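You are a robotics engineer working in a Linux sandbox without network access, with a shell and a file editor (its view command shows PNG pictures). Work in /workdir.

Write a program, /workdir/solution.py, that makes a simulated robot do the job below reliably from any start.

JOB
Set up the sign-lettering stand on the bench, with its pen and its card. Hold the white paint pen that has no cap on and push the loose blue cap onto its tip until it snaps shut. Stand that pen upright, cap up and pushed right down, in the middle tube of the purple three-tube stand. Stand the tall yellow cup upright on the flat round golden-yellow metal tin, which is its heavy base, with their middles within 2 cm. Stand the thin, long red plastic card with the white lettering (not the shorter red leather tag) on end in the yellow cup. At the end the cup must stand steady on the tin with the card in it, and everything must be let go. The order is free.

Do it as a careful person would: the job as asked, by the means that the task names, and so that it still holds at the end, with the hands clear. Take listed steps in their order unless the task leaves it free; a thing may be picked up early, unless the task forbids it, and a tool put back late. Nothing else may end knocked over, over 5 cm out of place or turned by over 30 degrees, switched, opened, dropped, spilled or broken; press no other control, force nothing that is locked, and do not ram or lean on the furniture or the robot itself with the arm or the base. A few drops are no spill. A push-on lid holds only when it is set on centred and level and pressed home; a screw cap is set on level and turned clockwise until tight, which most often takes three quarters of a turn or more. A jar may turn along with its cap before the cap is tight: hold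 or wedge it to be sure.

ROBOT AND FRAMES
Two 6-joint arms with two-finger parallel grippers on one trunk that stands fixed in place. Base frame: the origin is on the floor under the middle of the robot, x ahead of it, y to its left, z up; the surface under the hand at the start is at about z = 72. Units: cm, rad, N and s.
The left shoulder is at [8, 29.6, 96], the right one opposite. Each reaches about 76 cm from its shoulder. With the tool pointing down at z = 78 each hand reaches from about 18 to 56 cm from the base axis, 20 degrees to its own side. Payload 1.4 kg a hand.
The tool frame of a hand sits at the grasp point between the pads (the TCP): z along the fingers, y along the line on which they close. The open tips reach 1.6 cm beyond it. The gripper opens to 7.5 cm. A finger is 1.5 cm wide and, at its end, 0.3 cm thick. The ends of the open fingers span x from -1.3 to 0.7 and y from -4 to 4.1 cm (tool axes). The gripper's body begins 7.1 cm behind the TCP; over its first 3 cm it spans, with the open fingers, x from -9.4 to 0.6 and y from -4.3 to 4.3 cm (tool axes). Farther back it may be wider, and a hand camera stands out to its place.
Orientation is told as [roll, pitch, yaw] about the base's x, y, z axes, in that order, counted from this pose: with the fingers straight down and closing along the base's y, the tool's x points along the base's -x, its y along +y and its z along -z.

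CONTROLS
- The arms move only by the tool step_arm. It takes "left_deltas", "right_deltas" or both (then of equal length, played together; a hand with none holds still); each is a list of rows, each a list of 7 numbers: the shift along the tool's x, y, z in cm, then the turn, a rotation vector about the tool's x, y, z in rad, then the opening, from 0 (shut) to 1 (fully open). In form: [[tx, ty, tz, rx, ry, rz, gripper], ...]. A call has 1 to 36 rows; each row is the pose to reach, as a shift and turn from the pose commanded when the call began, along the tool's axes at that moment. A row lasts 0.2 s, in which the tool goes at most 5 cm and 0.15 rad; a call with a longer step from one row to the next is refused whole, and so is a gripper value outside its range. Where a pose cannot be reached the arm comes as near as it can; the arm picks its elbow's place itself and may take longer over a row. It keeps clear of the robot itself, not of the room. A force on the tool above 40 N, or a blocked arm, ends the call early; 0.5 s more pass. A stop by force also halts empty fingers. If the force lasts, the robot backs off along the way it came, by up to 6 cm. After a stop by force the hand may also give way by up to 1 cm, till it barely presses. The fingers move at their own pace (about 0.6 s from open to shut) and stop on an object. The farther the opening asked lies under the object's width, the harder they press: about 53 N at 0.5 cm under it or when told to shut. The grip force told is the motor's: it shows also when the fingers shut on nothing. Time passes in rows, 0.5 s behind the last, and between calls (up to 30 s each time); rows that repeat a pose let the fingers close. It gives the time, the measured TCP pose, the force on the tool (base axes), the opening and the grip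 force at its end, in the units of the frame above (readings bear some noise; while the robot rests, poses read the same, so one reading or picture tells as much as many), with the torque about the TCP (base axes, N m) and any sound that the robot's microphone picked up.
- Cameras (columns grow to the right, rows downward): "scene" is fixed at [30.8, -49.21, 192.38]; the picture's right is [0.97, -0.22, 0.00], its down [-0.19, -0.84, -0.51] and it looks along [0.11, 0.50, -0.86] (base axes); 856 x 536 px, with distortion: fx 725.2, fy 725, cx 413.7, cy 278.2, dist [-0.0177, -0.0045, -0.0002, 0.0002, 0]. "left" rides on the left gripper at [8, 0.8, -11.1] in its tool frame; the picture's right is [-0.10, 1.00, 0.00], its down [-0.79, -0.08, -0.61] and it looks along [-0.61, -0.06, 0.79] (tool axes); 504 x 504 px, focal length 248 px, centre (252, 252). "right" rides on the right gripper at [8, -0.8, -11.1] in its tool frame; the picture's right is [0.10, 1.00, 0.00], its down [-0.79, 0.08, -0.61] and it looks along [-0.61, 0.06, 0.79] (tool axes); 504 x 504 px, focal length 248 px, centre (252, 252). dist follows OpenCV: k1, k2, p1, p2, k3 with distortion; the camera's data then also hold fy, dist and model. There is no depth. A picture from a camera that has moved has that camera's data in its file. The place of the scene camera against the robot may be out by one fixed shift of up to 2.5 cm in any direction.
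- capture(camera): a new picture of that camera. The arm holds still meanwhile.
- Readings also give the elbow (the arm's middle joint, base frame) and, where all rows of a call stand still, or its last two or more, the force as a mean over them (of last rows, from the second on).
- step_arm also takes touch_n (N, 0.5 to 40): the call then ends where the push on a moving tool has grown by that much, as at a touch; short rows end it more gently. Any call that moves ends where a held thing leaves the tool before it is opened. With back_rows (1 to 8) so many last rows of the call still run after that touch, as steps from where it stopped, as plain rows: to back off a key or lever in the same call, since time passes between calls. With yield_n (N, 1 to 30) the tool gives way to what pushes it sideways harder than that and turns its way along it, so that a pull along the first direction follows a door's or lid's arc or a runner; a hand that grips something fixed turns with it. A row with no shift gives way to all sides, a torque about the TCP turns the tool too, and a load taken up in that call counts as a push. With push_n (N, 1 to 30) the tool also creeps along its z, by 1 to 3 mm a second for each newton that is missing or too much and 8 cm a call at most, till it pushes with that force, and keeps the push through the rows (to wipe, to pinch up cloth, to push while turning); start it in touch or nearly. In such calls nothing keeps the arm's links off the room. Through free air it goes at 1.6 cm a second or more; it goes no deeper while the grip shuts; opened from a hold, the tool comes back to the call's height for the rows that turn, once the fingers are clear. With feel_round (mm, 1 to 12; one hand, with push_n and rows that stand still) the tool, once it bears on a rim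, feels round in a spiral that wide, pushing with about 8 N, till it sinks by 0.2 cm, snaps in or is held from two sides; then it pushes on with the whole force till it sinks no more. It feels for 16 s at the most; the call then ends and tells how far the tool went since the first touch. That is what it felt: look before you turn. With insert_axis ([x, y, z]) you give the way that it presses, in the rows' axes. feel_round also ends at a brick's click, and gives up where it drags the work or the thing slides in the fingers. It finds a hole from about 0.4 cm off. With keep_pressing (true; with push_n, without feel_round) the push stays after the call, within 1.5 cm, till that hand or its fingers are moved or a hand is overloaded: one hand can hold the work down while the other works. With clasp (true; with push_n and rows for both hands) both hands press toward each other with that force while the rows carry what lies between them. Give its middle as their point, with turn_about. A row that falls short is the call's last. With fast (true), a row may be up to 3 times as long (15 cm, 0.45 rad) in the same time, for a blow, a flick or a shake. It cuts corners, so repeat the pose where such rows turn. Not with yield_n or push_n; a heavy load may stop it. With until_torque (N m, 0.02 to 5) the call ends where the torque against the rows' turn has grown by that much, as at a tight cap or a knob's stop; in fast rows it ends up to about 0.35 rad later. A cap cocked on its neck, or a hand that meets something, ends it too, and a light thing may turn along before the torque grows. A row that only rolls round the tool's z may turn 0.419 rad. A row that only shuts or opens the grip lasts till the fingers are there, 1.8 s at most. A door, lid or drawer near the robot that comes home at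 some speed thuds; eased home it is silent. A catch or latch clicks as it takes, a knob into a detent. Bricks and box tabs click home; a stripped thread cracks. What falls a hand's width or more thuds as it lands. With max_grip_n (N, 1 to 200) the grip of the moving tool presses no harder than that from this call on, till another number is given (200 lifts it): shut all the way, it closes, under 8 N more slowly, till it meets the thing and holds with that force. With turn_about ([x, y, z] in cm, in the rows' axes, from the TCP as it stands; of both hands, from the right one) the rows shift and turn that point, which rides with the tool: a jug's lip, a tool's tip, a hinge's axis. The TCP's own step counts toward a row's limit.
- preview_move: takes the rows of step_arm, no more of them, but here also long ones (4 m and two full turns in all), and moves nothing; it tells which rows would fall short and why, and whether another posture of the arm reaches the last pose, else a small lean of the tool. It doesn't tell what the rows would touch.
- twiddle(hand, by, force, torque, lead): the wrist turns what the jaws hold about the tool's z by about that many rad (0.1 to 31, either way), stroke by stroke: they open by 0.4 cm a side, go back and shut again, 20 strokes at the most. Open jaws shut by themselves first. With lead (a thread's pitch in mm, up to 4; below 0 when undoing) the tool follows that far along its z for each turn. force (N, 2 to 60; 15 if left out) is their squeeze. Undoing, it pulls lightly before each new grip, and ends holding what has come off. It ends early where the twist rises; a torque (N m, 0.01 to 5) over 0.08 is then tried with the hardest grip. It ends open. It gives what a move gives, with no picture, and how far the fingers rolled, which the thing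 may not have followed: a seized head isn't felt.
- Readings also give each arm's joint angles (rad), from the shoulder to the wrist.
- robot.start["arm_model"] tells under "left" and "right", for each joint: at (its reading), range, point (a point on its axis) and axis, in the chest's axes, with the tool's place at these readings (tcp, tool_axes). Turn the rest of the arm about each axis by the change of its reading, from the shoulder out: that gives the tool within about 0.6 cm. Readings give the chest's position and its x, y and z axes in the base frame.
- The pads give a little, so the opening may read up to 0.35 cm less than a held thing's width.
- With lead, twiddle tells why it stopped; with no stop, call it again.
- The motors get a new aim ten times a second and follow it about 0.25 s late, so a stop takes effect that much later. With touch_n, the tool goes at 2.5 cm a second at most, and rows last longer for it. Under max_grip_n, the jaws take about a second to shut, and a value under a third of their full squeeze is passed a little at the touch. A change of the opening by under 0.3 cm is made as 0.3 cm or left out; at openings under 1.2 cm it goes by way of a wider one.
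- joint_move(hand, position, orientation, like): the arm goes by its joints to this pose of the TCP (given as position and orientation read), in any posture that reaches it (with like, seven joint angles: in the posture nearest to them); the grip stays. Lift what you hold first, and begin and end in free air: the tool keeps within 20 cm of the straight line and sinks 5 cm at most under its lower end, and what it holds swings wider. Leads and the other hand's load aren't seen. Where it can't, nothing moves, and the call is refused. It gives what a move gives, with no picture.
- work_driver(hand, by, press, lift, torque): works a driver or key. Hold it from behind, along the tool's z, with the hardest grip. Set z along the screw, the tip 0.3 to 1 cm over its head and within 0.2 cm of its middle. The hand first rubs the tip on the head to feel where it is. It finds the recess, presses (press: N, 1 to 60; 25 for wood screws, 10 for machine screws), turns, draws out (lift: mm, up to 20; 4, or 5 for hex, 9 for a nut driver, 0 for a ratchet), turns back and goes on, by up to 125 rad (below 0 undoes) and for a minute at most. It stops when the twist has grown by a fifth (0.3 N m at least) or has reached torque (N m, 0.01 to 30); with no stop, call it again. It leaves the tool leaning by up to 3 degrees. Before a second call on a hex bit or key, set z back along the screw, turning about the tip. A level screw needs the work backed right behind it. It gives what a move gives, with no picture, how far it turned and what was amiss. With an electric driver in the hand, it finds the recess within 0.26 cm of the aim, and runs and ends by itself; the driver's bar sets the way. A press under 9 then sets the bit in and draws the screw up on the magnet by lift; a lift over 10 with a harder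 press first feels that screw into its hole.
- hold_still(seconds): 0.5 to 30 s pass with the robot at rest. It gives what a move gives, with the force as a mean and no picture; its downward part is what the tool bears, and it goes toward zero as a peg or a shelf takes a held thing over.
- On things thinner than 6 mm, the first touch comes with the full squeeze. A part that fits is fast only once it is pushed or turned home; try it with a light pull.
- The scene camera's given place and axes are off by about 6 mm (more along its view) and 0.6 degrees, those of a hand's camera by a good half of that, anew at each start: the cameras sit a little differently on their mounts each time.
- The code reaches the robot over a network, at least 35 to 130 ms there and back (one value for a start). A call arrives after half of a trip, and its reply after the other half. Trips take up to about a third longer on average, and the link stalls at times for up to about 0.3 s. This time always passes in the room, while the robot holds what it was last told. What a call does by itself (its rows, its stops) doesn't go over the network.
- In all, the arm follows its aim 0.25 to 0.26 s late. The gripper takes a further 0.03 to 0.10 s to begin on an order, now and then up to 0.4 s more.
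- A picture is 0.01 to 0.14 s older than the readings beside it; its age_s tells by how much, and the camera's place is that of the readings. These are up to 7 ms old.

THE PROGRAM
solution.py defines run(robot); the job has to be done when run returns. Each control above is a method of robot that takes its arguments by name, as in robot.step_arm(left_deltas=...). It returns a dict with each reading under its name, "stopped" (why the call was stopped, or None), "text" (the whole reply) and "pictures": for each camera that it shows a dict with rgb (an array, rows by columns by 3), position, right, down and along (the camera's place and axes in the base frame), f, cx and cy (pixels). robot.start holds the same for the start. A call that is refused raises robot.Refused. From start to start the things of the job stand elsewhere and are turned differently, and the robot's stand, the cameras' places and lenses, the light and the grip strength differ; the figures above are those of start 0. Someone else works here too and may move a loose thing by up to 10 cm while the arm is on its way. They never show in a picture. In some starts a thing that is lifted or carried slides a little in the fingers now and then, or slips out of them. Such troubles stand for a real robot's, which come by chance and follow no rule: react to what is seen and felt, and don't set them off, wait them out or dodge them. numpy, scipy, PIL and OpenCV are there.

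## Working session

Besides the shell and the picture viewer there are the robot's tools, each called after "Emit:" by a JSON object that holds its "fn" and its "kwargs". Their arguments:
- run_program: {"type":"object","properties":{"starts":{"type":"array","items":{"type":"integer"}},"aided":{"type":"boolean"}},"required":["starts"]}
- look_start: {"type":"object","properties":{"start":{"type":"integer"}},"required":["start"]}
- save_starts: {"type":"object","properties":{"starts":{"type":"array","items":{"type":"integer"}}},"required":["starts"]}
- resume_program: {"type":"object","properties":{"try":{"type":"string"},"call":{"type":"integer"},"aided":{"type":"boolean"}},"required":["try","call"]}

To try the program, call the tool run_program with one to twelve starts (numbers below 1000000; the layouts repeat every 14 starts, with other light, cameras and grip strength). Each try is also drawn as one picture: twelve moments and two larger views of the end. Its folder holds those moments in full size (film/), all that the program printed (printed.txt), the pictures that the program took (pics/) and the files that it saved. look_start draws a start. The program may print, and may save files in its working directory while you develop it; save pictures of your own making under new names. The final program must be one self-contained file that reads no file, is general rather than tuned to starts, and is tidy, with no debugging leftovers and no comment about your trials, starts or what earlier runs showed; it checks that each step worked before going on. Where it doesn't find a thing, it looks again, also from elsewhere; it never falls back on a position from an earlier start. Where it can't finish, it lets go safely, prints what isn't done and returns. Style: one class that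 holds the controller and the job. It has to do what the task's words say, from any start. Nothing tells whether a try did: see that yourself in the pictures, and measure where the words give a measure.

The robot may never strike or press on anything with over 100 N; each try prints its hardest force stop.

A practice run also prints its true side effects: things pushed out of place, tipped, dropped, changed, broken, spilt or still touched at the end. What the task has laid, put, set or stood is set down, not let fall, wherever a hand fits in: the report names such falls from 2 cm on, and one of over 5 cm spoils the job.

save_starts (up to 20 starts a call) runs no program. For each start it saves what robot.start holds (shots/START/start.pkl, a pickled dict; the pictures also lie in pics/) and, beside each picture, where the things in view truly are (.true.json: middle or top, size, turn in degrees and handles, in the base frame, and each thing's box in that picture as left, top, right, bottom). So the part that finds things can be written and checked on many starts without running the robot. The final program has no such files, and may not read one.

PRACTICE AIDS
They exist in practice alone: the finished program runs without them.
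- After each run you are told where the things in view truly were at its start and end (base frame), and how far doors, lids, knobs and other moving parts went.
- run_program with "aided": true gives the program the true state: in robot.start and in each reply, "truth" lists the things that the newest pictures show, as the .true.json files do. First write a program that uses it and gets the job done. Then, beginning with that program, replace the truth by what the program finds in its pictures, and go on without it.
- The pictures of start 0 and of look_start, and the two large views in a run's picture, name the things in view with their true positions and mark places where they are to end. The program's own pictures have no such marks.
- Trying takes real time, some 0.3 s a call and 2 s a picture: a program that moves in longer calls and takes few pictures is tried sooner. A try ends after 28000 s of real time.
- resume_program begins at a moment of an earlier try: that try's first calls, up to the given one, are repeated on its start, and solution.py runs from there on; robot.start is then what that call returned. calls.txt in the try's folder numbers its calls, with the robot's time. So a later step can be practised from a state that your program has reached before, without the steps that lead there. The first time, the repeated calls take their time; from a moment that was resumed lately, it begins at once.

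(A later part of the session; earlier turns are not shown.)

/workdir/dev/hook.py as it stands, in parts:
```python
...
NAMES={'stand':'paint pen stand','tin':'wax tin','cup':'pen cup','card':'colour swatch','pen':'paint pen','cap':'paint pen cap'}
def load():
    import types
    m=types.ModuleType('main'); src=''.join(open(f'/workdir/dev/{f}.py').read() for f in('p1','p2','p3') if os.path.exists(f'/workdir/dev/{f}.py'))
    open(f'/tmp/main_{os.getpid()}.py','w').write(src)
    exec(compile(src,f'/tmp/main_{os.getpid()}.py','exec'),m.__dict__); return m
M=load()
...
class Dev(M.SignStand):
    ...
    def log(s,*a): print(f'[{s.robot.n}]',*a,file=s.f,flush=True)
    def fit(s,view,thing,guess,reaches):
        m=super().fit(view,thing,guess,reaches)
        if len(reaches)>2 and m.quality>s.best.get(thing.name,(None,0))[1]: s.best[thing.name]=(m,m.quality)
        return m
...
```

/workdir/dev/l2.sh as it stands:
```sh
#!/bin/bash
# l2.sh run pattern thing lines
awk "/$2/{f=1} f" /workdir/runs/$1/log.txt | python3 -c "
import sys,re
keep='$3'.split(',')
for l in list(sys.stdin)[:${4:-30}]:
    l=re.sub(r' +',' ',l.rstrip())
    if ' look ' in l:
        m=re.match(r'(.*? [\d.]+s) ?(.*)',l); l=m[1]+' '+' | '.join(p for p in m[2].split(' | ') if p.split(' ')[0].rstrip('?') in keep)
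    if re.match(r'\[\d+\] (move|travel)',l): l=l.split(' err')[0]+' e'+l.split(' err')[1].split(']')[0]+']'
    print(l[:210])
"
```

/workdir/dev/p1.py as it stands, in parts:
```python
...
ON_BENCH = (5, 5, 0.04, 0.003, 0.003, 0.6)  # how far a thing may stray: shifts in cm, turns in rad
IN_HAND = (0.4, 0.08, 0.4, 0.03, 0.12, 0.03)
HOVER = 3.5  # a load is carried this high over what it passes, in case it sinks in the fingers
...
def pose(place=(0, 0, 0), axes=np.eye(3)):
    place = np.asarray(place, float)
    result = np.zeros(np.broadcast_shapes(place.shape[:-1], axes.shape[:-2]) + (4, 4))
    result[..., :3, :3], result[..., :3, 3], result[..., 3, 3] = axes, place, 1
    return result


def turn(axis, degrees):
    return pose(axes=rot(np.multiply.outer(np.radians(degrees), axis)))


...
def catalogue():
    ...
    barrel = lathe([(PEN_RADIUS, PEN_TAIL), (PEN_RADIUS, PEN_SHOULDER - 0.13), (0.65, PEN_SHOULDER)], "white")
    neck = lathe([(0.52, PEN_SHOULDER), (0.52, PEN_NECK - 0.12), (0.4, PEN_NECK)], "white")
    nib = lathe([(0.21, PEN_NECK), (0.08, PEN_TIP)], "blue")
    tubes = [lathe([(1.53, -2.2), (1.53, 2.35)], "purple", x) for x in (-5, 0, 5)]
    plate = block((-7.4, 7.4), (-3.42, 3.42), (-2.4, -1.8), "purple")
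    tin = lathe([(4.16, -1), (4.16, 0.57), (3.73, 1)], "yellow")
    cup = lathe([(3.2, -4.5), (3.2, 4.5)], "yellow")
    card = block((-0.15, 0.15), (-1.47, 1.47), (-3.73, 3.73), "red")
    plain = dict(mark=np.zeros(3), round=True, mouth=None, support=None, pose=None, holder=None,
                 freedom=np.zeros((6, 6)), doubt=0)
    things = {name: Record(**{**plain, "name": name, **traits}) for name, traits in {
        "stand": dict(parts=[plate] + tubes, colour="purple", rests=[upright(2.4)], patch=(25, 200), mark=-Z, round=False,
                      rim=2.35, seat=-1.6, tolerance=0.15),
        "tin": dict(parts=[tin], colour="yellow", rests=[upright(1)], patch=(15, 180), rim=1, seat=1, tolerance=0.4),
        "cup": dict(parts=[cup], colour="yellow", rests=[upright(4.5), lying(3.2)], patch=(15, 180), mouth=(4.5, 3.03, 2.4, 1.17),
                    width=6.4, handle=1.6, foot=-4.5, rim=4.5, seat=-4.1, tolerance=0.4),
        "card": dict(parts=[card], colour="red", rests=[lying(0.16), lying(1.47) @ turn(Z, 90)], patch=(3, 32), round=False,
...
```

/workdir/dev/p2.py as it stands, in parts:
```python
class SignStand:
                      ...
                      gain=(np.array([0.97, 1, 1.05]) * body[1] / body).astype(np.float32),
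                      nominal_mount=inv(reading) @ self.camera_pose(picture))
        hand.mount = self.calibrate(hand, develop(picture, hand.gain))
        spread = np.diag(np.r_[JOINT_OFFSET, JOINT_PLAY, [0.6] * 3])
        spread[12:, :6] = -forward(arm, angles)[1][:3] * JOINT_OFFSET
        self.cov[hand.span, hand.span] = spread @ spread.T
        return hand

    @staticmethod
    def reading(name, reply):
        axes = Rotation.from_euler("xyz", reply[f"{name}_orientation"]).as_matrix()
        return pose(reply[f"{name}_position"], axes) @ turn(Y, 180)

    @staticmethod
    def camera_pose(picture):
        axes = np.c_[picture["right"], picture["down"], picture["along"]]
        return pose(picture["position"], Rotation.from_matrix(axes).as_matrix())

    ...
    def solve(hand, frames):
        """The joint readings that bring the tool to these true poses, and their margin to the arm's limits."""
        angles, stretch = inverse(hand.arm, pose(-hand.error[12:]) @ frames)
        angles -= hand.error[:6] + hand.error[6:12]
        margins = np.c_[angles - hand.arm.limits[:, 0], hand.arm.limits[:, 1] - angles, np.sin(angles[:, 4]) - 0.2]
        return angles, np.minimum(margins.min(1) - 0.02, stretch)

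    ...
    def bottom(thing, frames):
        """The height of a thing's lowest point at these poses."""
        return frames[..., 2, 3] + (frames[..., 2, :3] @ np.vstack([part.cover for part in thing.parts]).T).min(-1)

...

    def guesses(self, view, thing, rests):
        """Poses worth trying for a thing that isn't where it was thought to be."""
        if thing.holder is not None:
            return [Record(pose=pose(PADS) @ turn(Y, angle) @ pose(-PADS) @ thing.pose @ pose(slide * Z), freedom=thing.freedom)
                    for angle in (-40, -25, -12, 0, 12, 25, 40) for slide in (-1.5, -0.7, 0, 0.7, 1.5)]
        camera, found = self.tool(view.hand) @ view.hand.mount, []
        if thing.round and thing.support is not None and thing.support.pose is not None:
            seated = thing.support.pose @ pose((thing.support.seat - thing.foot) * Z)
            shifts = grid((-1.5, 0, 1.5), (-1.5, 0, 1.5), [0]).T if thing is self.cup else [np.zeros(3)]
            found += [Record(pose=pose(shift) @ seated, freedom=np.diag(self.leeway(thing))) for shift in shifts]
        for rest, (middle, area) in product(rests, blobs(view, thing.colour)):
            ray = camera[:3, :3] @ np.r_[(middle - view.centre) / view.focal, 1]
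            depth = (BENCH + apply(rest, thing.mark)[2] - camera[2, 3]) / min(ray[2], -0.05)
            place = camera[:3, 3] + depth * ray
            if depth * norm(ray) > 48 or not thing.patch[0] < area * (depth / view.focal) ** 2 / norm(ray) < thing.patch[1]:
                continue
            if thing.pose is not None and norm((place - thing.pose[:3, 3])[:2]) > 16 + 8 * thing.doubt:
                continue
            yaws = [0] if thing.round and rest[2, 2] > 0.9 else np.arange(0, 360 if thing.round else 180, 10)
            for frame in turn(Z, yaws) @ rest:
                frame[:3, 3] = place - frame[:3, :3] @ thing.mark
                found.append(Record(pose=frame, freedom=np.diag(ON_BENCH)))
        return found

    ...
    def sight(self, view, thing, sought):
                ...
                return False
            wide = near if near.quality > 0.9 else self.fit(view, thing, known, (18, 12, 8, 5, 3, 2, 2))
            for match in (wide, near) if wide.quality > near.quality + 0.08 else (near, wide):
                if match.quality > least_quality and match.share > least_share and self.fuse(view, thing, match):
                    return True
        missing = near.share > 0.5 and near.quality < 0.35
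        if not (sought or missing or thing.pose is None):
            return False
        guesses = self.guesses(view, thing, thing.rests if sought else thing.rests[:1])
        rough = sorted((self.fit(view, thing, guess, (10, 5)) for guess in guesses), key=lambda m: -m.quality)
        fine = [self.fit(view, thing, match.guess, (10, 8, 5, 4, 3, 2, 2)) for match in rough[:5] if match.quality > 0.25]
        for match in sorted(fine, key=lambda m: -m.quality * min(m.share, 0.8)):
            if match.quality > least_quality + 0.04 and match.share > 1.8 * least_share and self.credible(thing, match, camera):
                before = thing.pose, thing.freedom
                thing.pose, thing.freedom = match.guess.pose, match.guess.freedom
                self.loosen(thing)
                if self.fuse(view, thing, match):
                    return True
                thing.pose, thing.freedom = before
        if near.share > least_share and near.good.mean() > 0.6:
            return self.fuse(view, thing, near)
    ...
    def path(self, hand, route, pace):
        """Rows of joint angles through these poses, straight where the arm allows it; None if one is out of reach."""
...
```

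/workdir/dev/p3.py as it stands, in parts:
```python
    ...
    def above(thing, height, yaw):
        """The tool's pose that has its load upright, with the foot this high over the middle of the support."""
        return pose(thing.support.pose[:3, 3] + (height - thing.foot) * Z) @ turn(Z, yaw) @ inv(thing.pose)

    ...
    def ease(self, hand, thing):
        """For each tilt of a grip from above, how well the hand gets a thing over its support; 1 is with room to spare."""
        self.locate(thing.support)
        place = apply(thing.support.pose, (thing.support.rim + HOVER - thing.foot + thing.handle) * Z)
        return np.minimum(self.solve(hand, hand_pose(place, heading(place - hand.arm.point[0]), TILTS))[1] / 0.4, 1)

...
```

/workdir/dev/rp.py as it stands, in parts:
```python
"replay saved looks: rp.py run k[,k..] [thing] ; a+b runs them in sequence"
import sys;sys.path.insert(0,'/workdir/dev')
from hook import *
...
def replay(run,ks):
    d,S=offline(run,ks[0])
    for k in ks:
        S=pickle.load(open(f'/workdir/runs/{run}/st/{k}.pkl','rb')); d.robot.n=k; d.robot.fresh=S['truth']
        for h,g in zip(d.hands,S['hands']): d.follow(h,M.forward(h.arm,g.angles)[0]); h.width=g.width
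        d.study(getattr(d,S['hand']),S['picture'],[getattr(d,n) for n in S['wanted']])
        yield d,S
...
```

View /workdir/runs/022_start2009/film.png

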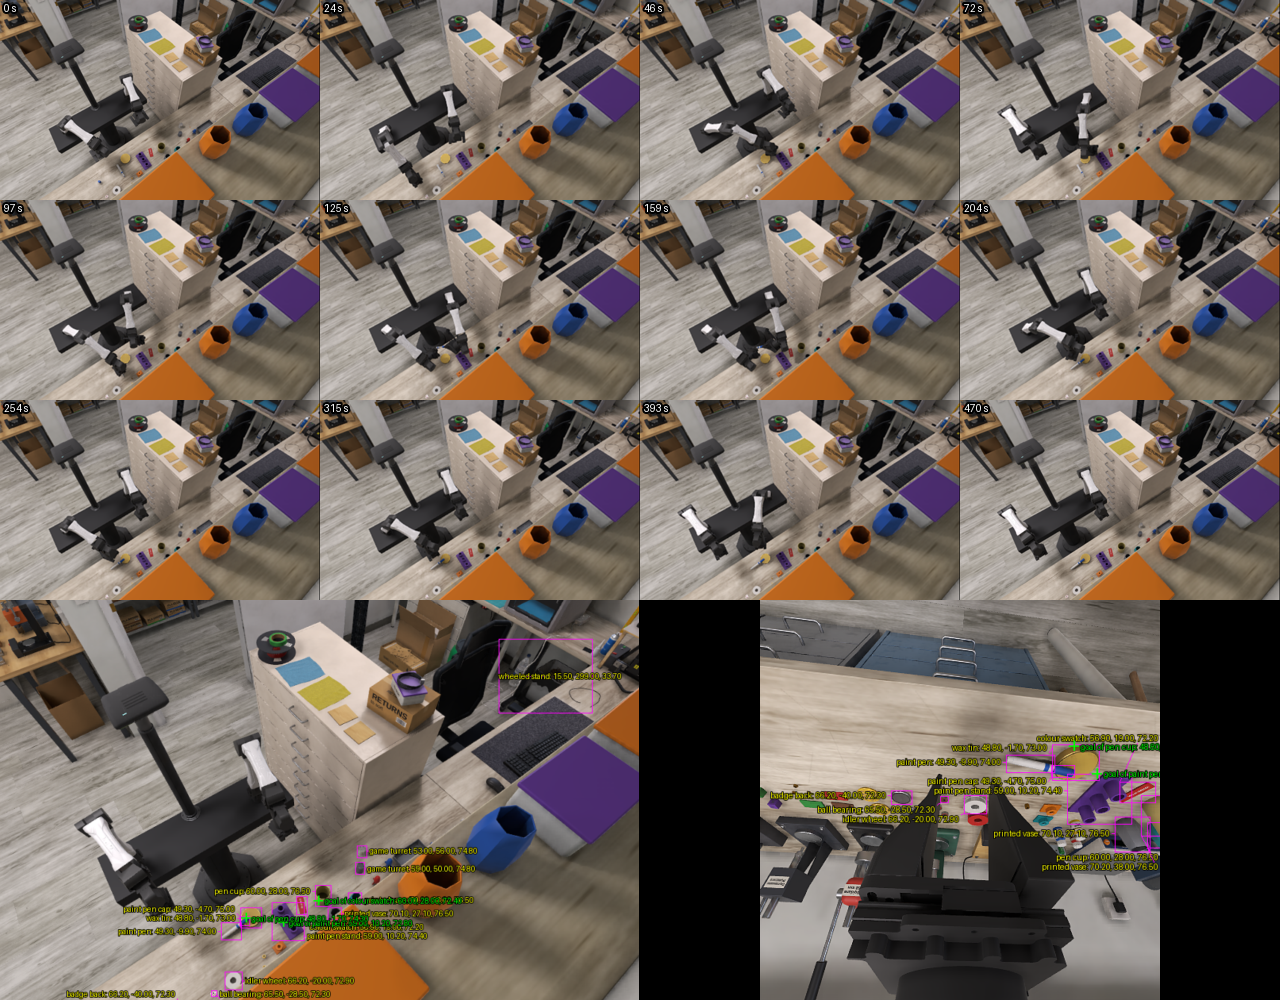

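```bash
cd /workdir; export OMP_NUM_THREADS=1 OPENBLAS_NUM_THREADS=1; cat > /tmp/q.py <<'E'
import sys,glob;sys.path.insert(0,'/workdir/dev')
from rp import *
import io
for run in sorted(glob.glob('/workdir/runs/02[12]*')):
    run=os.path.basename(run); L=open(f'/workdir/runs/{run}/log.txt').read().split('\n')
    k=[int(l[1:l.index(']')]) for l in L if l.endswith('cap_pen ')][0]
    so=sys.stdout; sys.stdout=io.StringIO(); d,S=list(replay(run,[k]))[0]; sys.stdout=so
    yaws=np.arange(0,360,8); sup=d.stand; th=d.pen
    ms=[d.solve(d.left,d.above(th,h,yaws))[1] for h in(sup.seat+1,sup.rim+M.HOVER)]
    m=np.minimum(*ms); i=m.argmax()
    print(run[4:],sup.pose[:2,3].round(0),'tilt %.0f'%np.degrees(np.arccos(-th.pose[2,2])),'margin %.2f %.2f'%(ms[0][i],ms[1][i]), 'pen in tool',th.pose[:3,3], 'ease',d.ease(d.left,th))
E
python3 /tmp/q.py; dev/l2.sh 022_start2009 "take right cap\|look r ..cap" cap 40 | cut -c1-150 | head -5; grep -n "take\|hand_over\|lay_down\|fetch" runs/022_start2009/log.txt | head -14
```

```text
start1000 [59. 15.] tilt 26 margin 0.45 0.10 pen in tool [2.96 0.02 6.4 ] ease [1. 1. 1. 1.]
start1001 [59. 10.] tilt 31 margin 0.56 0.24 pen in tool [3.12 0.   5.85] ease [0.88 1.   1.   1.  ]
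start1002 [54. 10.] tilt 29 margin 0.78 0.50 pen in tool [ 2.91 -0.02  5.71] ease [1. 1. 1. 1.]
start1003 [54. 10.] tilt 30 margin 0.78 0.78 pen in tool [ 3.32 -0.03  5.79] ease [1. 1. 1. 1.]
start1004 [54. 15.] tilt 30 margin 0.78 0.69 pen in tool [ 3.04 -0.    5.84] ease [1. 1. 1. 1.]
start1005 [49. 10.] tilt 26 margin 0.78 0.73 pen in tool [ 2.72 -0.02  5.86] ease [1. 1. 1. 1.]
start1006 [54. 10.] tilt 30 margin 0.78 0.75 pen in tool [ 3.12 -0.03  5.79] ease [1. 1. 1. 1.]
start1007 [54. 15.] tilt 30 margin 0.78 0.78 pen in tool [ 3.11 -0.    5.82] ease [1. 1. 1. 1.]
start1008 [54. 15.] tilt 30 margin 0.78 0.76 pen in tool [ 3.11 -0.01  5.95] ease [1. 1. 1. 1.]
start1009 [54. 10.] tilt 30 margin 0.78 0.78 pen in tool [ 2.99 -0.08  5.88] ease [1. 1. 1. 1.]
start1010 [54. 10.] tilt 30 margin 0.78 0.70 pen in tool [ 2.76 -0.05  6.01] ease [1. 1. 1. 1.]
start1011 [54.  6.] tilt 30 margin 0.70 0.38 pen in tool [ 3.07 -0.03  5.72] ease [1. 1. 1. 1.]
start2000 [54. 10.] tilt 30 margin 0.78 0.72 pen in tool [ 2.94 -0.01  5.75] ease [1. 1. 1. 1.]
start2001 [54. 15.] tilt 30 margin 0.78 0.78 pen in tool [ 3.21 -0.02  5.71] ease [1. 1. 1. 1.]
start2002 [54. 15.] tilt 30 margin 0.78 0.75 pen in tool [2.89 0.   6.06] ease [1. 1. 1. 1.]
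start2003 [54. 10.] tilt 30 margin 0.78 0.78 pen in tool [ 2.9  -0.03  5.94] ease [1. 1. 1. 1.]
start2004 [54. 10.] tilt 30 margin 0.78 0.69 pen in tool [ 2.8  -0.01  5.78] ease [1. 1. 1. 1.]
start2005 [54.  5.] tilt 30 margin 0.68 0.36 pen in tool [ 2.99 -0.03  5.8 ] ease [1. 1. 1. 1.]
start2006 [49.  5.] tilt 26 margin 0.78 0.75 pen in tool [ 2.56 -0.03  6.06] ease [1. 1. 1. 1.]
start2007 [54. 10.] tilt 30 margin 0.78 0.59 pen in tool [ 2.89 -0.04  5.77] ease [1. 1. 1. 1.]
start2008 [59. 15.] tilt 27 margin 0.62 0.29 pen in tool [2.59 0.   6.02] ease [1. 1. 1. 1.]
start2009 [59. 10.] tilt 25 margin 0.24 -0.10 pen in tool [ 2.12 -0.01  6.32] ease [0.83 1.   1.   1.  ]
start2010 [54. 10.] tilt 30 margin 0.78 0.54 pen in tool [ 3.11 -0.01  5.76] ease [1. 1. 1. 1.]
start2011 [54. 10.] tilt 30 margin 0.78 0.78 pen in tool [ 2.94 -0.03  5.76] ease [1. 1. 1. 1.]
11:[8] lay_down left 
12:[8] take left cap False
13:[8] lay_down right 
25:[20] take right cap True
34:[29] lay_down right 
35:[29] lay_down left 
48:[49] take left cap True
49:[49] fetch left cap 
50:[49] lay_down right 
63:[63] take right pen True
64:[63] fetch right pen 
65:[63] fetch left cap 
66:[63] fetch right pen 
110:[135] lay_down left 
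```

```bash
cd /workdir; dev/l2.sh 022_start2002 "take left cup" cup 200 | grep -v "lay_down\|grip " | cut -c1-120 | awk 'NR<=92'
```

```text
[131] take left cup True
[132] reply stopped in row 17 (left hand): the held thing left the tool; the commanded pose is now the measured one ['st
[132] FAIL travel left [48.7 4.2 83.6] the cup has slipped out of the left hand
[132] FAIL put cup the cup has slipped out of the left hand
[132] FAIL stand_cup the cup has slipped out of the left hand
[134] travel left [43.8 33.4 90.7] e [ 0.03 0.02 -0.04]
[135] look l ['cup'] False 0.4s cup? q0.42 s1.0 m-1
[136] travel left [41.9 32. 87.5] e [ 0. 0.14 -0.05]
[137] look l ['cup'] False 0.5s cup? q0.38 s0.9 m-1
[138] travel left [52.5 34. 87.5] e [-0. -0.06 -0.01]
[139] look l ['cup'] False 0.6s cup? q0.58 s0.9 m-1
[140] travel left [32.5 34. 87.5] e [-0.09 0.06 0.13]
[141] look l ['cup'] False 0.5s cup? q0.56 s1.0 m-1
[142] travel left [43.1 18.9 87.5] e [-0.14 0.1 -0.09]
[143] look l ['cup'] False 0.3s cup? q0.02 s0.2 m-1
[144] travel left [54.9 19.9 87.5] e [-0.05 -0.09 0.15]
[145] look l ['cup'] False 0.2s 
[146] travel left [32.5 18. 87.5] e [-0. 0.06 -0.05]
[147] look l ['cup'] False 0.4s cup? q0.25 s0.5 m-1
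[148] travel left [42.5 2. 87.5] e [-0.11 0. 0.11]
[149] look l ['cup'] False 0.3s 
[150] travel left [51.3 4.7 86.6] e [-0.06 0.05 0.02]
[151] look l ['cup'] False 0.5s cup? q0.25 s1.0 m-1
[152] travel left [32.5 2. 87.5] e [ 0.24 -0.08 -0.14]
[153] look l ['cup'] False 0.3s 
[154] travel left [33. 26. 96.] e [-0.07 -0.06 -0.02]
[155] travel right [ 43.1 -18.9 87.5] e [ 0.01 0.07 -0.31]
[156] look r ['cup'] False 0.2s 
[157] travel right [ 52.1 -17.1 87.5] e [0.29 0.2 0.04]
[158] look r ['cup'] False 0.2s 
[159] travel right [ 34.9 -19.9 87.5] e [ 0.03 0.03 -0.12]
[160] look r ['cup'] False 0.2s 
[161] travel right [ 44. -35.5 87.5] e [ 0.22 0.2 -0.13]
[162] look r ['cup'] False 0.3s cup? q0.21 s0.4 m-1
[164] travel right [ 54. -28.5 87.5] e [ 0.25 0.21 -0.06]
[165] look r ['cup'] False 0.1s 
[166] travel right [ 32.1 -30.9 87.5] e [ 0.25 0.13 -0.07]
[167] look r ['cup'] False 0.1s 
[167] FAIL find cup the cup is not to be found
[167] FAIL stand_cup the cup is not to be found
[169] travel left [44.4 31.4 90.7] e [-0.09 0.04 -0.04]
[170] look l ['cup'] False 0.4s cup? q0.39 s1.0 m-1
[171] travel left [42.5 30. 87.5] e [-0.12 0.17 -0.02]
[172] look l ['cup'] False 0.3s cup? q0.42 s0.8 m-1
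[173] travel left [52.1 30.9 87.5] e [-0.19 -0.03 -0. ]
[174] look l ['cup'] False 0.4s cup? q0.51 s1.0 m-1
[175] travel left [32.5 30. 87.5] e [ 0.04 0.07 -0.09]
[176] look l ['cup'] True 0.1s cup q0.92 s0.5 m5[ 1.61 0.53 -1.6 ]
[176] find cup
[176] take right cup False
[178] travel left [44.3 33.5 81.8] e [-0.03 -0.09 0.02]
[179] look l ['cup'] False 0.4s cup? q0.37 s1.0 m-1
[180] move left [42.3 32.7 85.3] e [ 0.06 0.08 -0.05]
[181] look l ['cup'] False 0.3s cup? q0.45 s1.0 m-1
[182] travel left [48.6 32.1 90.7] e [-0.04 0.04 -0.03]
[183] look l ['cup'] True 0.4s cup q0.78 s1.0 m38[-1.83 0.65 -0.3 ]
[183] find cup
[185] travel left [44.3 34.1 84.3] e [ 0.54 -0.19 0.19]
[186] look l ['cup'] True 0.3s cup q0.96 s1.0 m54[-1.76 1.49 -0.31]
[187] move left [42.6 33.5 87.8] e [ 0.17 -0.19 -0.06]
[188] look l ['cup'] True 0.4s cup q0.93 s1.0 m11[-1.76 1.59 -0.31]
[190] travel left [43.7 35.4 84. ] e [ 0.06 -0.25 -0.01]
[191] look l ['cup'] True 0.2s cup q0.99 s1.0 m17[-1.41 1.67 -0.31]
[192] move left [41.8 34.8 87.4] e [ 0.13 -0.16 -0.1 ]
[193] look l ['cup'] True 0.2s cup q0.97 s1.0 m7[-1.38 1.72 -0.31]
[195] travel left [43.8 36.8 84. ] e [-0.09 -0.26 -0.02]
[196] look l ['cup'] False 0.5s cup? q0.51 s1.0 m-1
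[197] move left [42.2 36. 88.1] e [-0.08 0.2 -0.29]
[198] look l ['cup'] False 0.4s cup? q0.51 s1.0 m-1
[198] FAIL take left cup the cup couldn't be picked up
[198] FAIL stand_cup the cup couldn't be picked up
[201] travel left [47.6 32.5 92.1] e [-0.37 0.44 -0.23]
[202] look l ['cup'] True 0.2s cup q0.87 s1.0 m9[-1.33 1.42 -0.29]
[202] find cup
[205] travel left [44.8 38.2 84.3] e [ 0.13 -0.03 0.04]
[206] look l ['cup'] False 0.5s cup? q0.64 s1.0 m-1
[207] move left [43.7 39. 88.3] e [-0.12 0.04 -0.32]
[208] look l ['cup'] False 0.4s cup? q0.61 s1.0 m-1
[209] travel left [44.2 34.5 92.1] e [-0.23 0.14 -0.13]
[210] look l ['cup'] False 0.4s cup? q0.53 s1.0 m-1
[211] travel left [41.9 32. 87.5] e [-0.14 0.17 -0.09]
[212] look l ['cup'] False 0.6s cup? q0.43 s0.9 m-1
[213] travel left [52.5 30. 87.5] e [-0.09 0.03 0.13]
[214] look l ['cup'] False 0.5s cup? q0.48 s1.0 m-1
[215] travel left [33.1 29.1 87.5] e [ 0.11 -0.04 0.13]
[216] look l ['cup'] False 0.4s cup? q0.50 s0.7 m-1
[217] travel left [41.9 16. 87.5] e [-0.09 0.12 -0.02]
[218] look l ['cup'] False 0.7s cup? q0.59 s0.8 m-1
[219] travel left [53.1 13.1 87.5] e [-0.18 -0.08 0.27]
[220] look l ['cup'] True 0.1s cup q0.94 s1.0 m54[-0.12 0.38 -0.29]
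[220] find cup
[222] travel left [45.6 33.6 84. ] e [-0.3 0.12 -0.01]
```

```bash
cd /workdir; export OMP_NUM_THREADS=1 OPENBLAS_NUM_THREADS=1; cat > /tmp/q.py <<'E'
import pickle,cv2,numpy as np,sys
sys.path.insert(0,'/workdir/dev'); import hook
ims=[]
for k in (135,139,186,196,206,220):
    S=pickle.load(open(f'/workdir/runs/022_start2002/st/{k}.pkl','rb')); print(k,{a:b for a,b in S['truth'].get('pen cup',{}).items() if a in('centre','yaw','tilt','foot_top_z','size')})
    ims.append(cv2.resize(cv2.imread(f'/workdir/runs/022_start2002/ov/{k}.jpg'),None,fx=.5,fy=.5,interpolation=cv2.INTER_AREA))
cv2.imwrite('/workdir/view/a.png',np.vstack([np.hstack(ims[:3]),np.hstack(ims[3:])]))
E
python3 /tmp/q.py; dev/l2.sh 022_start2002 "^.220. find" cup 60 | grep -v "lay_down\|grip " | cut -c1-120 | head -32
```

```text
135 {'centre': [49.0, 35.1, 76.8], 'size': [6.4, 6.4, 9.0], 'yaw': -33.0, 'tilt': 6, 'foot_top_z': [71.9, 81.7]}
139 {'centre': [49.0, 35.1, 76.8], 'size': [6.4, 6.4, 9.0], 'yaw': -33.0, 'tilt': 6, 'foot_top_z': [71.9, 81.7]}
186 {'centre': [49.0, 35.1, 76.8], 'size': [6.4, 6.4, 9.0], 'yaw': -33.0, 'tilt': 6, 'foot_top_z': [71.9, 81.7]}
196 {'centre': [49.0, 35.1, 76.8], 'size': [6.4, 6.4, 9.0], 'yaw': -33.0, 'tilt': 6, 'foot_top_z': [71.9, 81.7]}
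206 {'centre': [49.0, 35.1, 76.8], 'size': [6.4, 6.4, 9.0], 'yaw': -33.0, 'tilt': 6, 'foot_top_z': [71.9, 81.7]}
220 {'centre': [49.0, 35.1, 76.8], 'size': [6.4, 6.4, 9.0], 'yaw': -33.0, 'tilt': 6, 'foot_top_z': [71.9, 81.7]}
[220] find cup
[222] travel left [45.6 33.6 84. ] e [-0.3 0.12 -0.01]
[223] look l ['cup'] True 0.5s cup q0.56 s1.0 m35[-1.08 1.05 -0.3 ]
[224] move left [43. 33.1 87.2] e [ 0.03 -0.14 -0.13]
[225] look l ['cup'] False 0.4s cup? q0.45 s1.0 m-1
[226] travel left [44.3 36.9 92.1] e [-0.25 0.13 -0.32]
[227] look l ['cup'] False 0.4s cup? q0.53 s1.0 m-1
[228] travel left [42.1 33.1 87.5] e [-0.21 0.12 0.04]
[229] look l ['cup'] False 0.5s cup? q0.37 s0.9 m-1
[230] travel left [51.3 36.7 86.6] e [0.01 0.14 0.02]
[231] look l ['cup'] False 0.6s cup? q0.67 s1.0 m-1
[232] travel left [31.9 32. 87.5] e [0.04 0.01 0.15]
[233] look l ['cup'] False 0.5s cup? q0.60 s1.0 m-1
[234] travel left [44.9 19.9 87.5] e [-0.06 0.11 -0.1 ]
[235] look l ['cup'] False 0.2s 
[236] travel left [54.9 19.9 87.5] e [-0.08 0.09 0.25]
[237] look l ['cup'] False 0.4s cup? q0.37 s0.9 m-1
[239] travel left [32.1 14.9 87.5] e [0.09 0.09 0.03]
[240] look l ['cup'] False 0.4s cup? q0.56 s0.4 m29
[241] travel left [39.5 1.7 86.6] e [-0.26 0.28 0.05]
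[242] look l ['cup'] False 0.3s 
[243] travel left [54.3 6.5 86.6] e [-0. -0.02 0.22]
[244] look l ['cup'] False 0.4s cup? q0.27 s0.6 m-1
[246] travel left [32.1 -1.1 87.5] e [-0.01 0.14 -0.05]
[247] look l ['cup'] True 0.3s cup q0.65 s0.9 m35[ 0.27 0.76 -0.28]
[247] find cup
[249] travel left [46.4 33.5 84. ] e [-0.2 0.02 -0.11]
[250] look l ['cup'] True 0.2s cup q0.99 s0.9 m64[-1.05 1.33 -0.29]
[251] move left [45.9 35.4 81.4] e [ 0.25 -0.17 0.04]
[252] look l ['cup'] True 0.2s cup q0.97 s1.0 m14[-0.98 1.35 -0.29]
[253] move left [47.4 36.3 78.6] e [ 0.03 -0.19 -0.05]
[254] look l ['cup'] True 0.2s cup q0.87 s1.0 m9[-0.88 1.35 -0.29]
```

View /workdir/view/a.png

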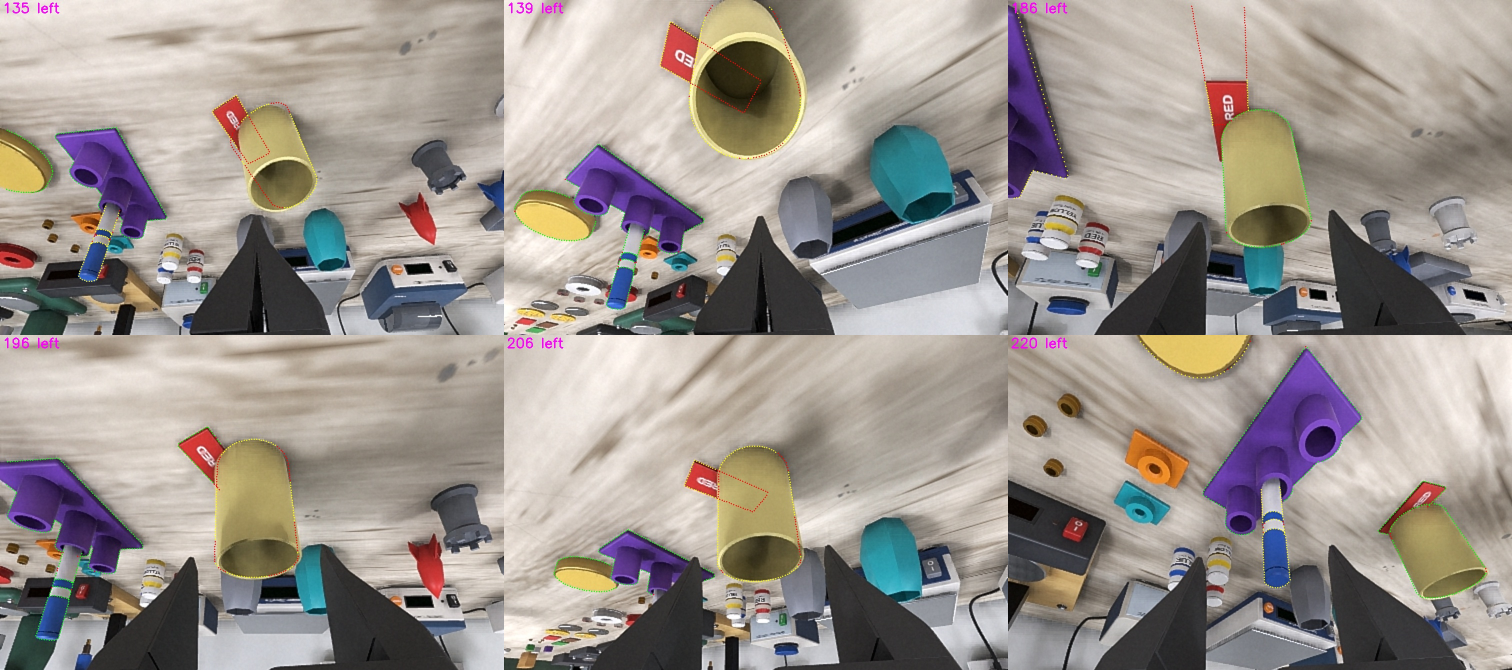

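```bash
cd /workdir; export OMP_NUM_THREADS=1 OPENBLAS_NUM_THREADS=1; cat > dev/ed.py <<'E'
def sub(f,a,b):
    f='/workdir/dev/'+f+'.py'; s=open(f).read(); assert s.count(a)==1,(f,a,s.count(a)); open(f,'w').write(s.replace(a,b))
E
python3 - <<'E'
import sys; sys.path.insert(0,'/workdir/dev')
from ed import sub
sub('p1','IN_HAND = ','PROPPED = (5, 5, 0.8, 0.15, 0.15, 0.6)\nIN_HAND = ')
sub('p1','mouth=None, support=None,','mouth=None, width=None, support=None,')
sub('p2','''        guesses = self.guesses(view, thing, thing.rests if sought else thing.rests[:1])
        rough = sorted((self.fit(view, thing, guess, (10, 5)) for guess in guesses), key=lambda m: -m.quality)
        fine = [self.fit(view, thing, match.guess, (10, 8, 5, 4, 3, 2, 2)) for match in rough[:5] if match.quality > 0.25]
        for match in sorted(fine, key=lambda m: -m.quality * min(m.share, 0.8)):
''','''        for match in self.search(view, thing, sought):
''')
sub('p2','''    @staticmethod
    def leeway(thing):''','''    def search(self, view, thing, sought):
        """Fits at new places, the best first. A loose thing is taken to lean on another only if that fits better."""
        guesses = self.guesses(view, thing, thing.rests if sought else thing.rests[:1])
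        rough = sorted((self.fit(view, thing, guess, (10, 5)) for guess in guesses), key=lambda match: -match.quality)
        trials = [(match.guess, 0) for match in rough[:5] if match.quality > 0.2]
        if sought and thing.width and thing.pose is not None and thing.holder is None:
            trials += [(Record(pose=guess.pose, freedom=np.diag(PROPPED)), 0.06) for guess, _ in trials]
        fine = [(self.fit(view, thing, guess, (14, 10, 8, 5, 4, 3, 2, 2)), handicap) for guess, handicap in trials]
        fine.sort(key=lambda pair: (pair[1] - pair[0].quality) * min(pair[0].share, 0.8))
        return [match for match, _ in fine]

    @staticmethod
    def leeway(thing):''')
E
cat > /tmp/q.py <<'E'
import sys,io;sys.path.insert(0,'/workdir/dev')
from rp import *
for run,name,seqs in(('022_start2002','cup',[[135,137,139],[137],[139],[141],[170],[172],[174],[176,179,181],[186,196],[206]]),('022_start2009','pen',[[135,140,144],[140,144,146],[144],[149],[154],[159],[165],[173],[175]])):
  for seq in seqs:
    o=[]
    so=sys.stdout; sys.stdout=io.StringIO()
    for d,S in replay(run,seq):
        t=getattr(d,name); m,ok=d.fused.get(name,(d.best.get(name,(M.NO_MATCH,))[0],False))
        o.append(f"{d.k} {ok} q{m.quality:.2f} s{m.share:.1f} fr{t.freedom[3,3]:.2f} e{(t.pose[:3,3]-S['truth'][NAMES[name]]['centre']).round(1)} az{np.degrees(np.arccos(t.pose[2,2])):.0f}")
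    sys.stdout=so; print(name,' | '.join(o))
E
python3 /tmp/q.py
```

```text
cup 135 True q0.93 s1.0 fr0.15 e[ 0.3  0.2 -0.3] az6 | 137 True q1.00 s0.9 fr0.15 e[0.  0.2 0.1] az6 | 139 True q0.92 s0.9 fr0.15 e[ 0.1  0.2 -0.1] az6
cup 137 True q0.98 s0.9 fr0.15 e[0.2 0.2 0.1] az6
cup 139 True q0.85 s0.9 fr0.15 e[ 0.1  0.3 -0. ] az6
cup 141 True q1.00 s1.0 fr0.15 e[0.  0.3 0.1] az5
cup 170 True q0.97 s1.0 fr0.15 e[ 0.2  0.3 -0.3] az6
cup 172 True q0.97 s0.8 fr0.15 e[ 0.2  0.3 -0.2] az6
cup 174 True q1.00 s1.0 fr0.15 e[ 0.1  0.3 -0. ] az6
cup 176 True q0.92 s0.5 fr0.00 e[ 1.6  0.5 -1.6] az90 | 179 True q0.97 s1.0 fr0.15 e[-0.1  0.2  0.2] az6 | 181 True q0.95 s1.0 fr0.15 e[-0.1  0.2  0.2] az6
cup 186 True q0.96 s1.0 fr0.00 e[-1.8  1.5 -0.3] az1 | 196 True q0.96 s1.0 fr0.15 e[-0.1  0.3  0.3] az5
cup 206 True q0.88 s1.0 fr0.15 e[-0.1  0.3  0.2] az5
pen 135 True q0.85 s0.8 fr0.00 e[ 0.7 -1.  -1.2] az90 | 140 True q0.91 s0.7 fr0.00 e[ 0.4 -0.7 -1.2] az90 | 144 False q0.67 s0.9 fr0.00 e[ 0.4 -0.6 -1.2] az90
pen 140 True q0.92 s0.7 fr0.00 e[ 0.6 -0.2 -1.2] az90 | 144 False q0.63 s0.8 fr0.00 e[ 0.5 -0.1 -1.2] az90 | 146 True q0.81 s0.7 fr0.00 e[-0.1  2.  -1.2] az90
pen 144 False q0.67 s0.5 fr0.00 e[ 0.6 -0.1 -1.2] az90
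pen 149 False q0.68 s0.2 fr0.00 e[-0.1  2.  -1.2] az90
pen 154 False q0.78 s0.4 fr0.00 e[-0.2  2.2 -1.2] az90
pen 159 False q0.89 s0.2 fr0.00 e[-0.3  2.4 -1.2] az90
pen 165 False q0.64 s0.2 fr0.00 e[-0.2  1.9 -1.2] az90
pen 173 False q0.68 s0.6 fr0.00 e[-0.3  2.  -1.1] az90
pen 175 True q0.69 s0.7 fr0.00 e[-0.3  2.  -1.1] az90
```

```bash
cd /workdir; export OMP_NUM_THREADS=1 OPENBLAS_NUM_THREADS=1; python3 - <<'E'
import sys; sys.path.insert(0,'/workdir/dev')
from ed import sub
sub('p2','''        guesses = self.guesses(view, thing, thing.rests if sought else thing.rests[:1])
        rough = sorted((self.fit(view, thing, guess, (10, 5)) for guess in guesses), key=lambda match: -match.quality)
        trials = [(match.guess, 0) for match in rough[:5] if match.quality > 0.2]
        if sought and thing.width and thing.pose is not None and thing.holder is None:
            trials += [(Record(pose=guess.pose, freedom=np.diag(PROPPED)), 0.06) for guess, _ in trials]
        fine = [(self.fit(view, thing, guess, (14, 10, 8, 5, 4, 3, 2, 2)), handicap) for guess, handicap in trials]
        fine.sort(key=lambda pair: (pair[1] - pair[0].quality) * min(pair[0].share, 0.8))
        return [match for match, _ in fine]
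''','''        ways, found = [(thing.rests if sought else thing.rests[:1], ON_BENCH, 0)], []
        if sought and thing.width and thing.pose is not None and thing.holder is None:
            rests = [turn(Y, slant) @ rest for rest in thing.rests for slant in ([0] if rest[2, 2] > 0.9 else [-10, 10])]
            ways.append(([pose(-self.bottom(thing, rest) * Z) @ rest for rest in rests], PROPPED, 0.06))
        for rests, freedom, handicap in ways:
            rough = [self.fit(view, thing, guess, (10, 5)) for guess in self.guesses(view, thing, rests, freedom)]
            for match in sorted(rough, key=lambda match: -match.quality)[:5]:
                if match.quality > 0.2:
                    fine = self.fit(view, thing, match.guess, (10, 8, 5, 4, 3, 2, 2))
                    found.append(((fine.quality - handicap) * min(fine.share, 0.8), fine))
        return [match for _, match in sorted(found, key=lambda pair: -pair[0])]
''')
sub('p2','def guesses(self, view, thing, rests):','def guesses(self, view, thing, rests, freedom):')
sub('p2','found.append(Record(pose=frame, freedom=np.diag(ON_BENCH)))','found.append(Record(pose=frame, freedom=np.diag(freedom)))')
E
python3 /tmp/q.py
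```

```text
cup 135 True q0.93 s1.0 fr0.15 e[ 0.2  0.2 -0.3] az6 | 137 True q1.00 s0.9 fr0.15 e[0.  0.2 0.1] az6 | 139 True q0.89 s0.9 fr0.15 e[ 0.1  0.2 -0.1] az6
cup 137 True q0.98 s0.9 fr0.15 e[0.2 0.2 0.1] az6
cup 139 True q0.86 s0.9 fr0.15 e[ 0.1  0.3 -0. ] az6
cup 141 True q1.00 s1.0 fr0.15 e[0.  0.3 0.1] az5
cup 170 True q0.97 s1.0 fr0.15 e[ 0.2  0.3 -0.3] az6
cup 172 True q0.98 s0.8 fr0.15 e[ 0.2  0.3 -0.2] az6
cup 174 True q1.00 s1.0 fr0.15 e[ 0.1  0.3 -0. ] az6
cup 176 True q0.92 s0.5 fr0.00 e[ 1.6  0.5 -1.6] az90 | 179 True q0.96 s1.0 fr0.15 e[-0.1  0.2  0.2] az6 | 181 True q0.97 s1.0 fr0.15 e[-0.1  0.2  0.2] az6
cup 186 True q0.96 s1.0 fr0.00 e[-1.8  1.5 -0.3] az1 | 196 True q0.96 s1.0 fr0.15 e[-0.1  0.3  0.3] az5
cup 206 True q0.89 s1.0 fr0.15 e[-0.1  0.3  0.2] az5
pen 135 True q0.85 s0.8 fr0.00 e[ 0.7 -1.  -1.2] az90 | 140 True q0.91 s0.7 fr0.00 e[ 0.4 -0.7 -1.2] az90 | 144 True q0.80 s0.8 fr0.15 e[-0.2 12.6 -0.2] az81
pen 140 True q0.92 s0.7 fr0.00 e[ 0.6 -0.2 -1.2] az90 | 144 True q0.81 s0.8 fr0.15 e[-0.2 12.5 -0.3] az82 | 146 True q0.74 s0.8 fr0.15 e[-0.1 11.7 -0.1] az81
pen 144 True q0.81 s0.8 fr0.15 e[-0.2 12.5 -0.3] az82
pen 149 True q0.77 s0.8 fr0.15 e[-0.2 12.2 -0. ] az80
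pen 154 False q0.73 s0.3 fr0.00 e[-0.2  2.2 -1.2] az90
pen 159 False q0.76 s0.8 fr0.00 e[-0.3  2.4 -1.2] az90
pen 165 False q0.68 s0.8 fr0.00 e[-0.2  1.9 -1.2] az90
pen 173 False q0.68 s0.6 fr0.00 e[-0.3  2.  -1.1] az90
pen 175 True q0.69 s0.7 fr0.00 e[-0.3  2.  -1.1] az90
```

```bash
cd /workdir; export OMP_NUM_THREADS=1 OPENBLAS_NUM_THREADS=1; python3 dev/rp.py 022_start2009 140,144,149,159 | cut -c1-200
```

```text
[140] look r ['pen'] True 0.1s stand? q1.00 s0.2 m-1 | tin? q0.77 s1.0 m-1 | pen q0.92 s0.7 m5[ 0.6 -0.17 -1.2 ]
[144] look r ['pen'] True 0.7s stand q1.00 s0.5 m1 | tin? q0.82 s0.7 m-1 | pen q0.81 s0.8 m0[-0.21 12.52 -0.31]
[149] look r ['pen'] True 0.7s stand q0.95 s0.6 m2[-0.05 0.14 0.01] | tin q0.85 s0.6 m7[-0.13 0.37 -0. ] | pen q0.77 s0.8 m0[-0.23 12.16 -0.03]
[159] look r ['pen'] False 0.7s stand q0.98 s0.6 m1[-0.06 0.14 0.01] | tin q0.95 s0.7 m2[-0.13 0.38 -0.02] | pen? q0.76 s0.8 m-1
```

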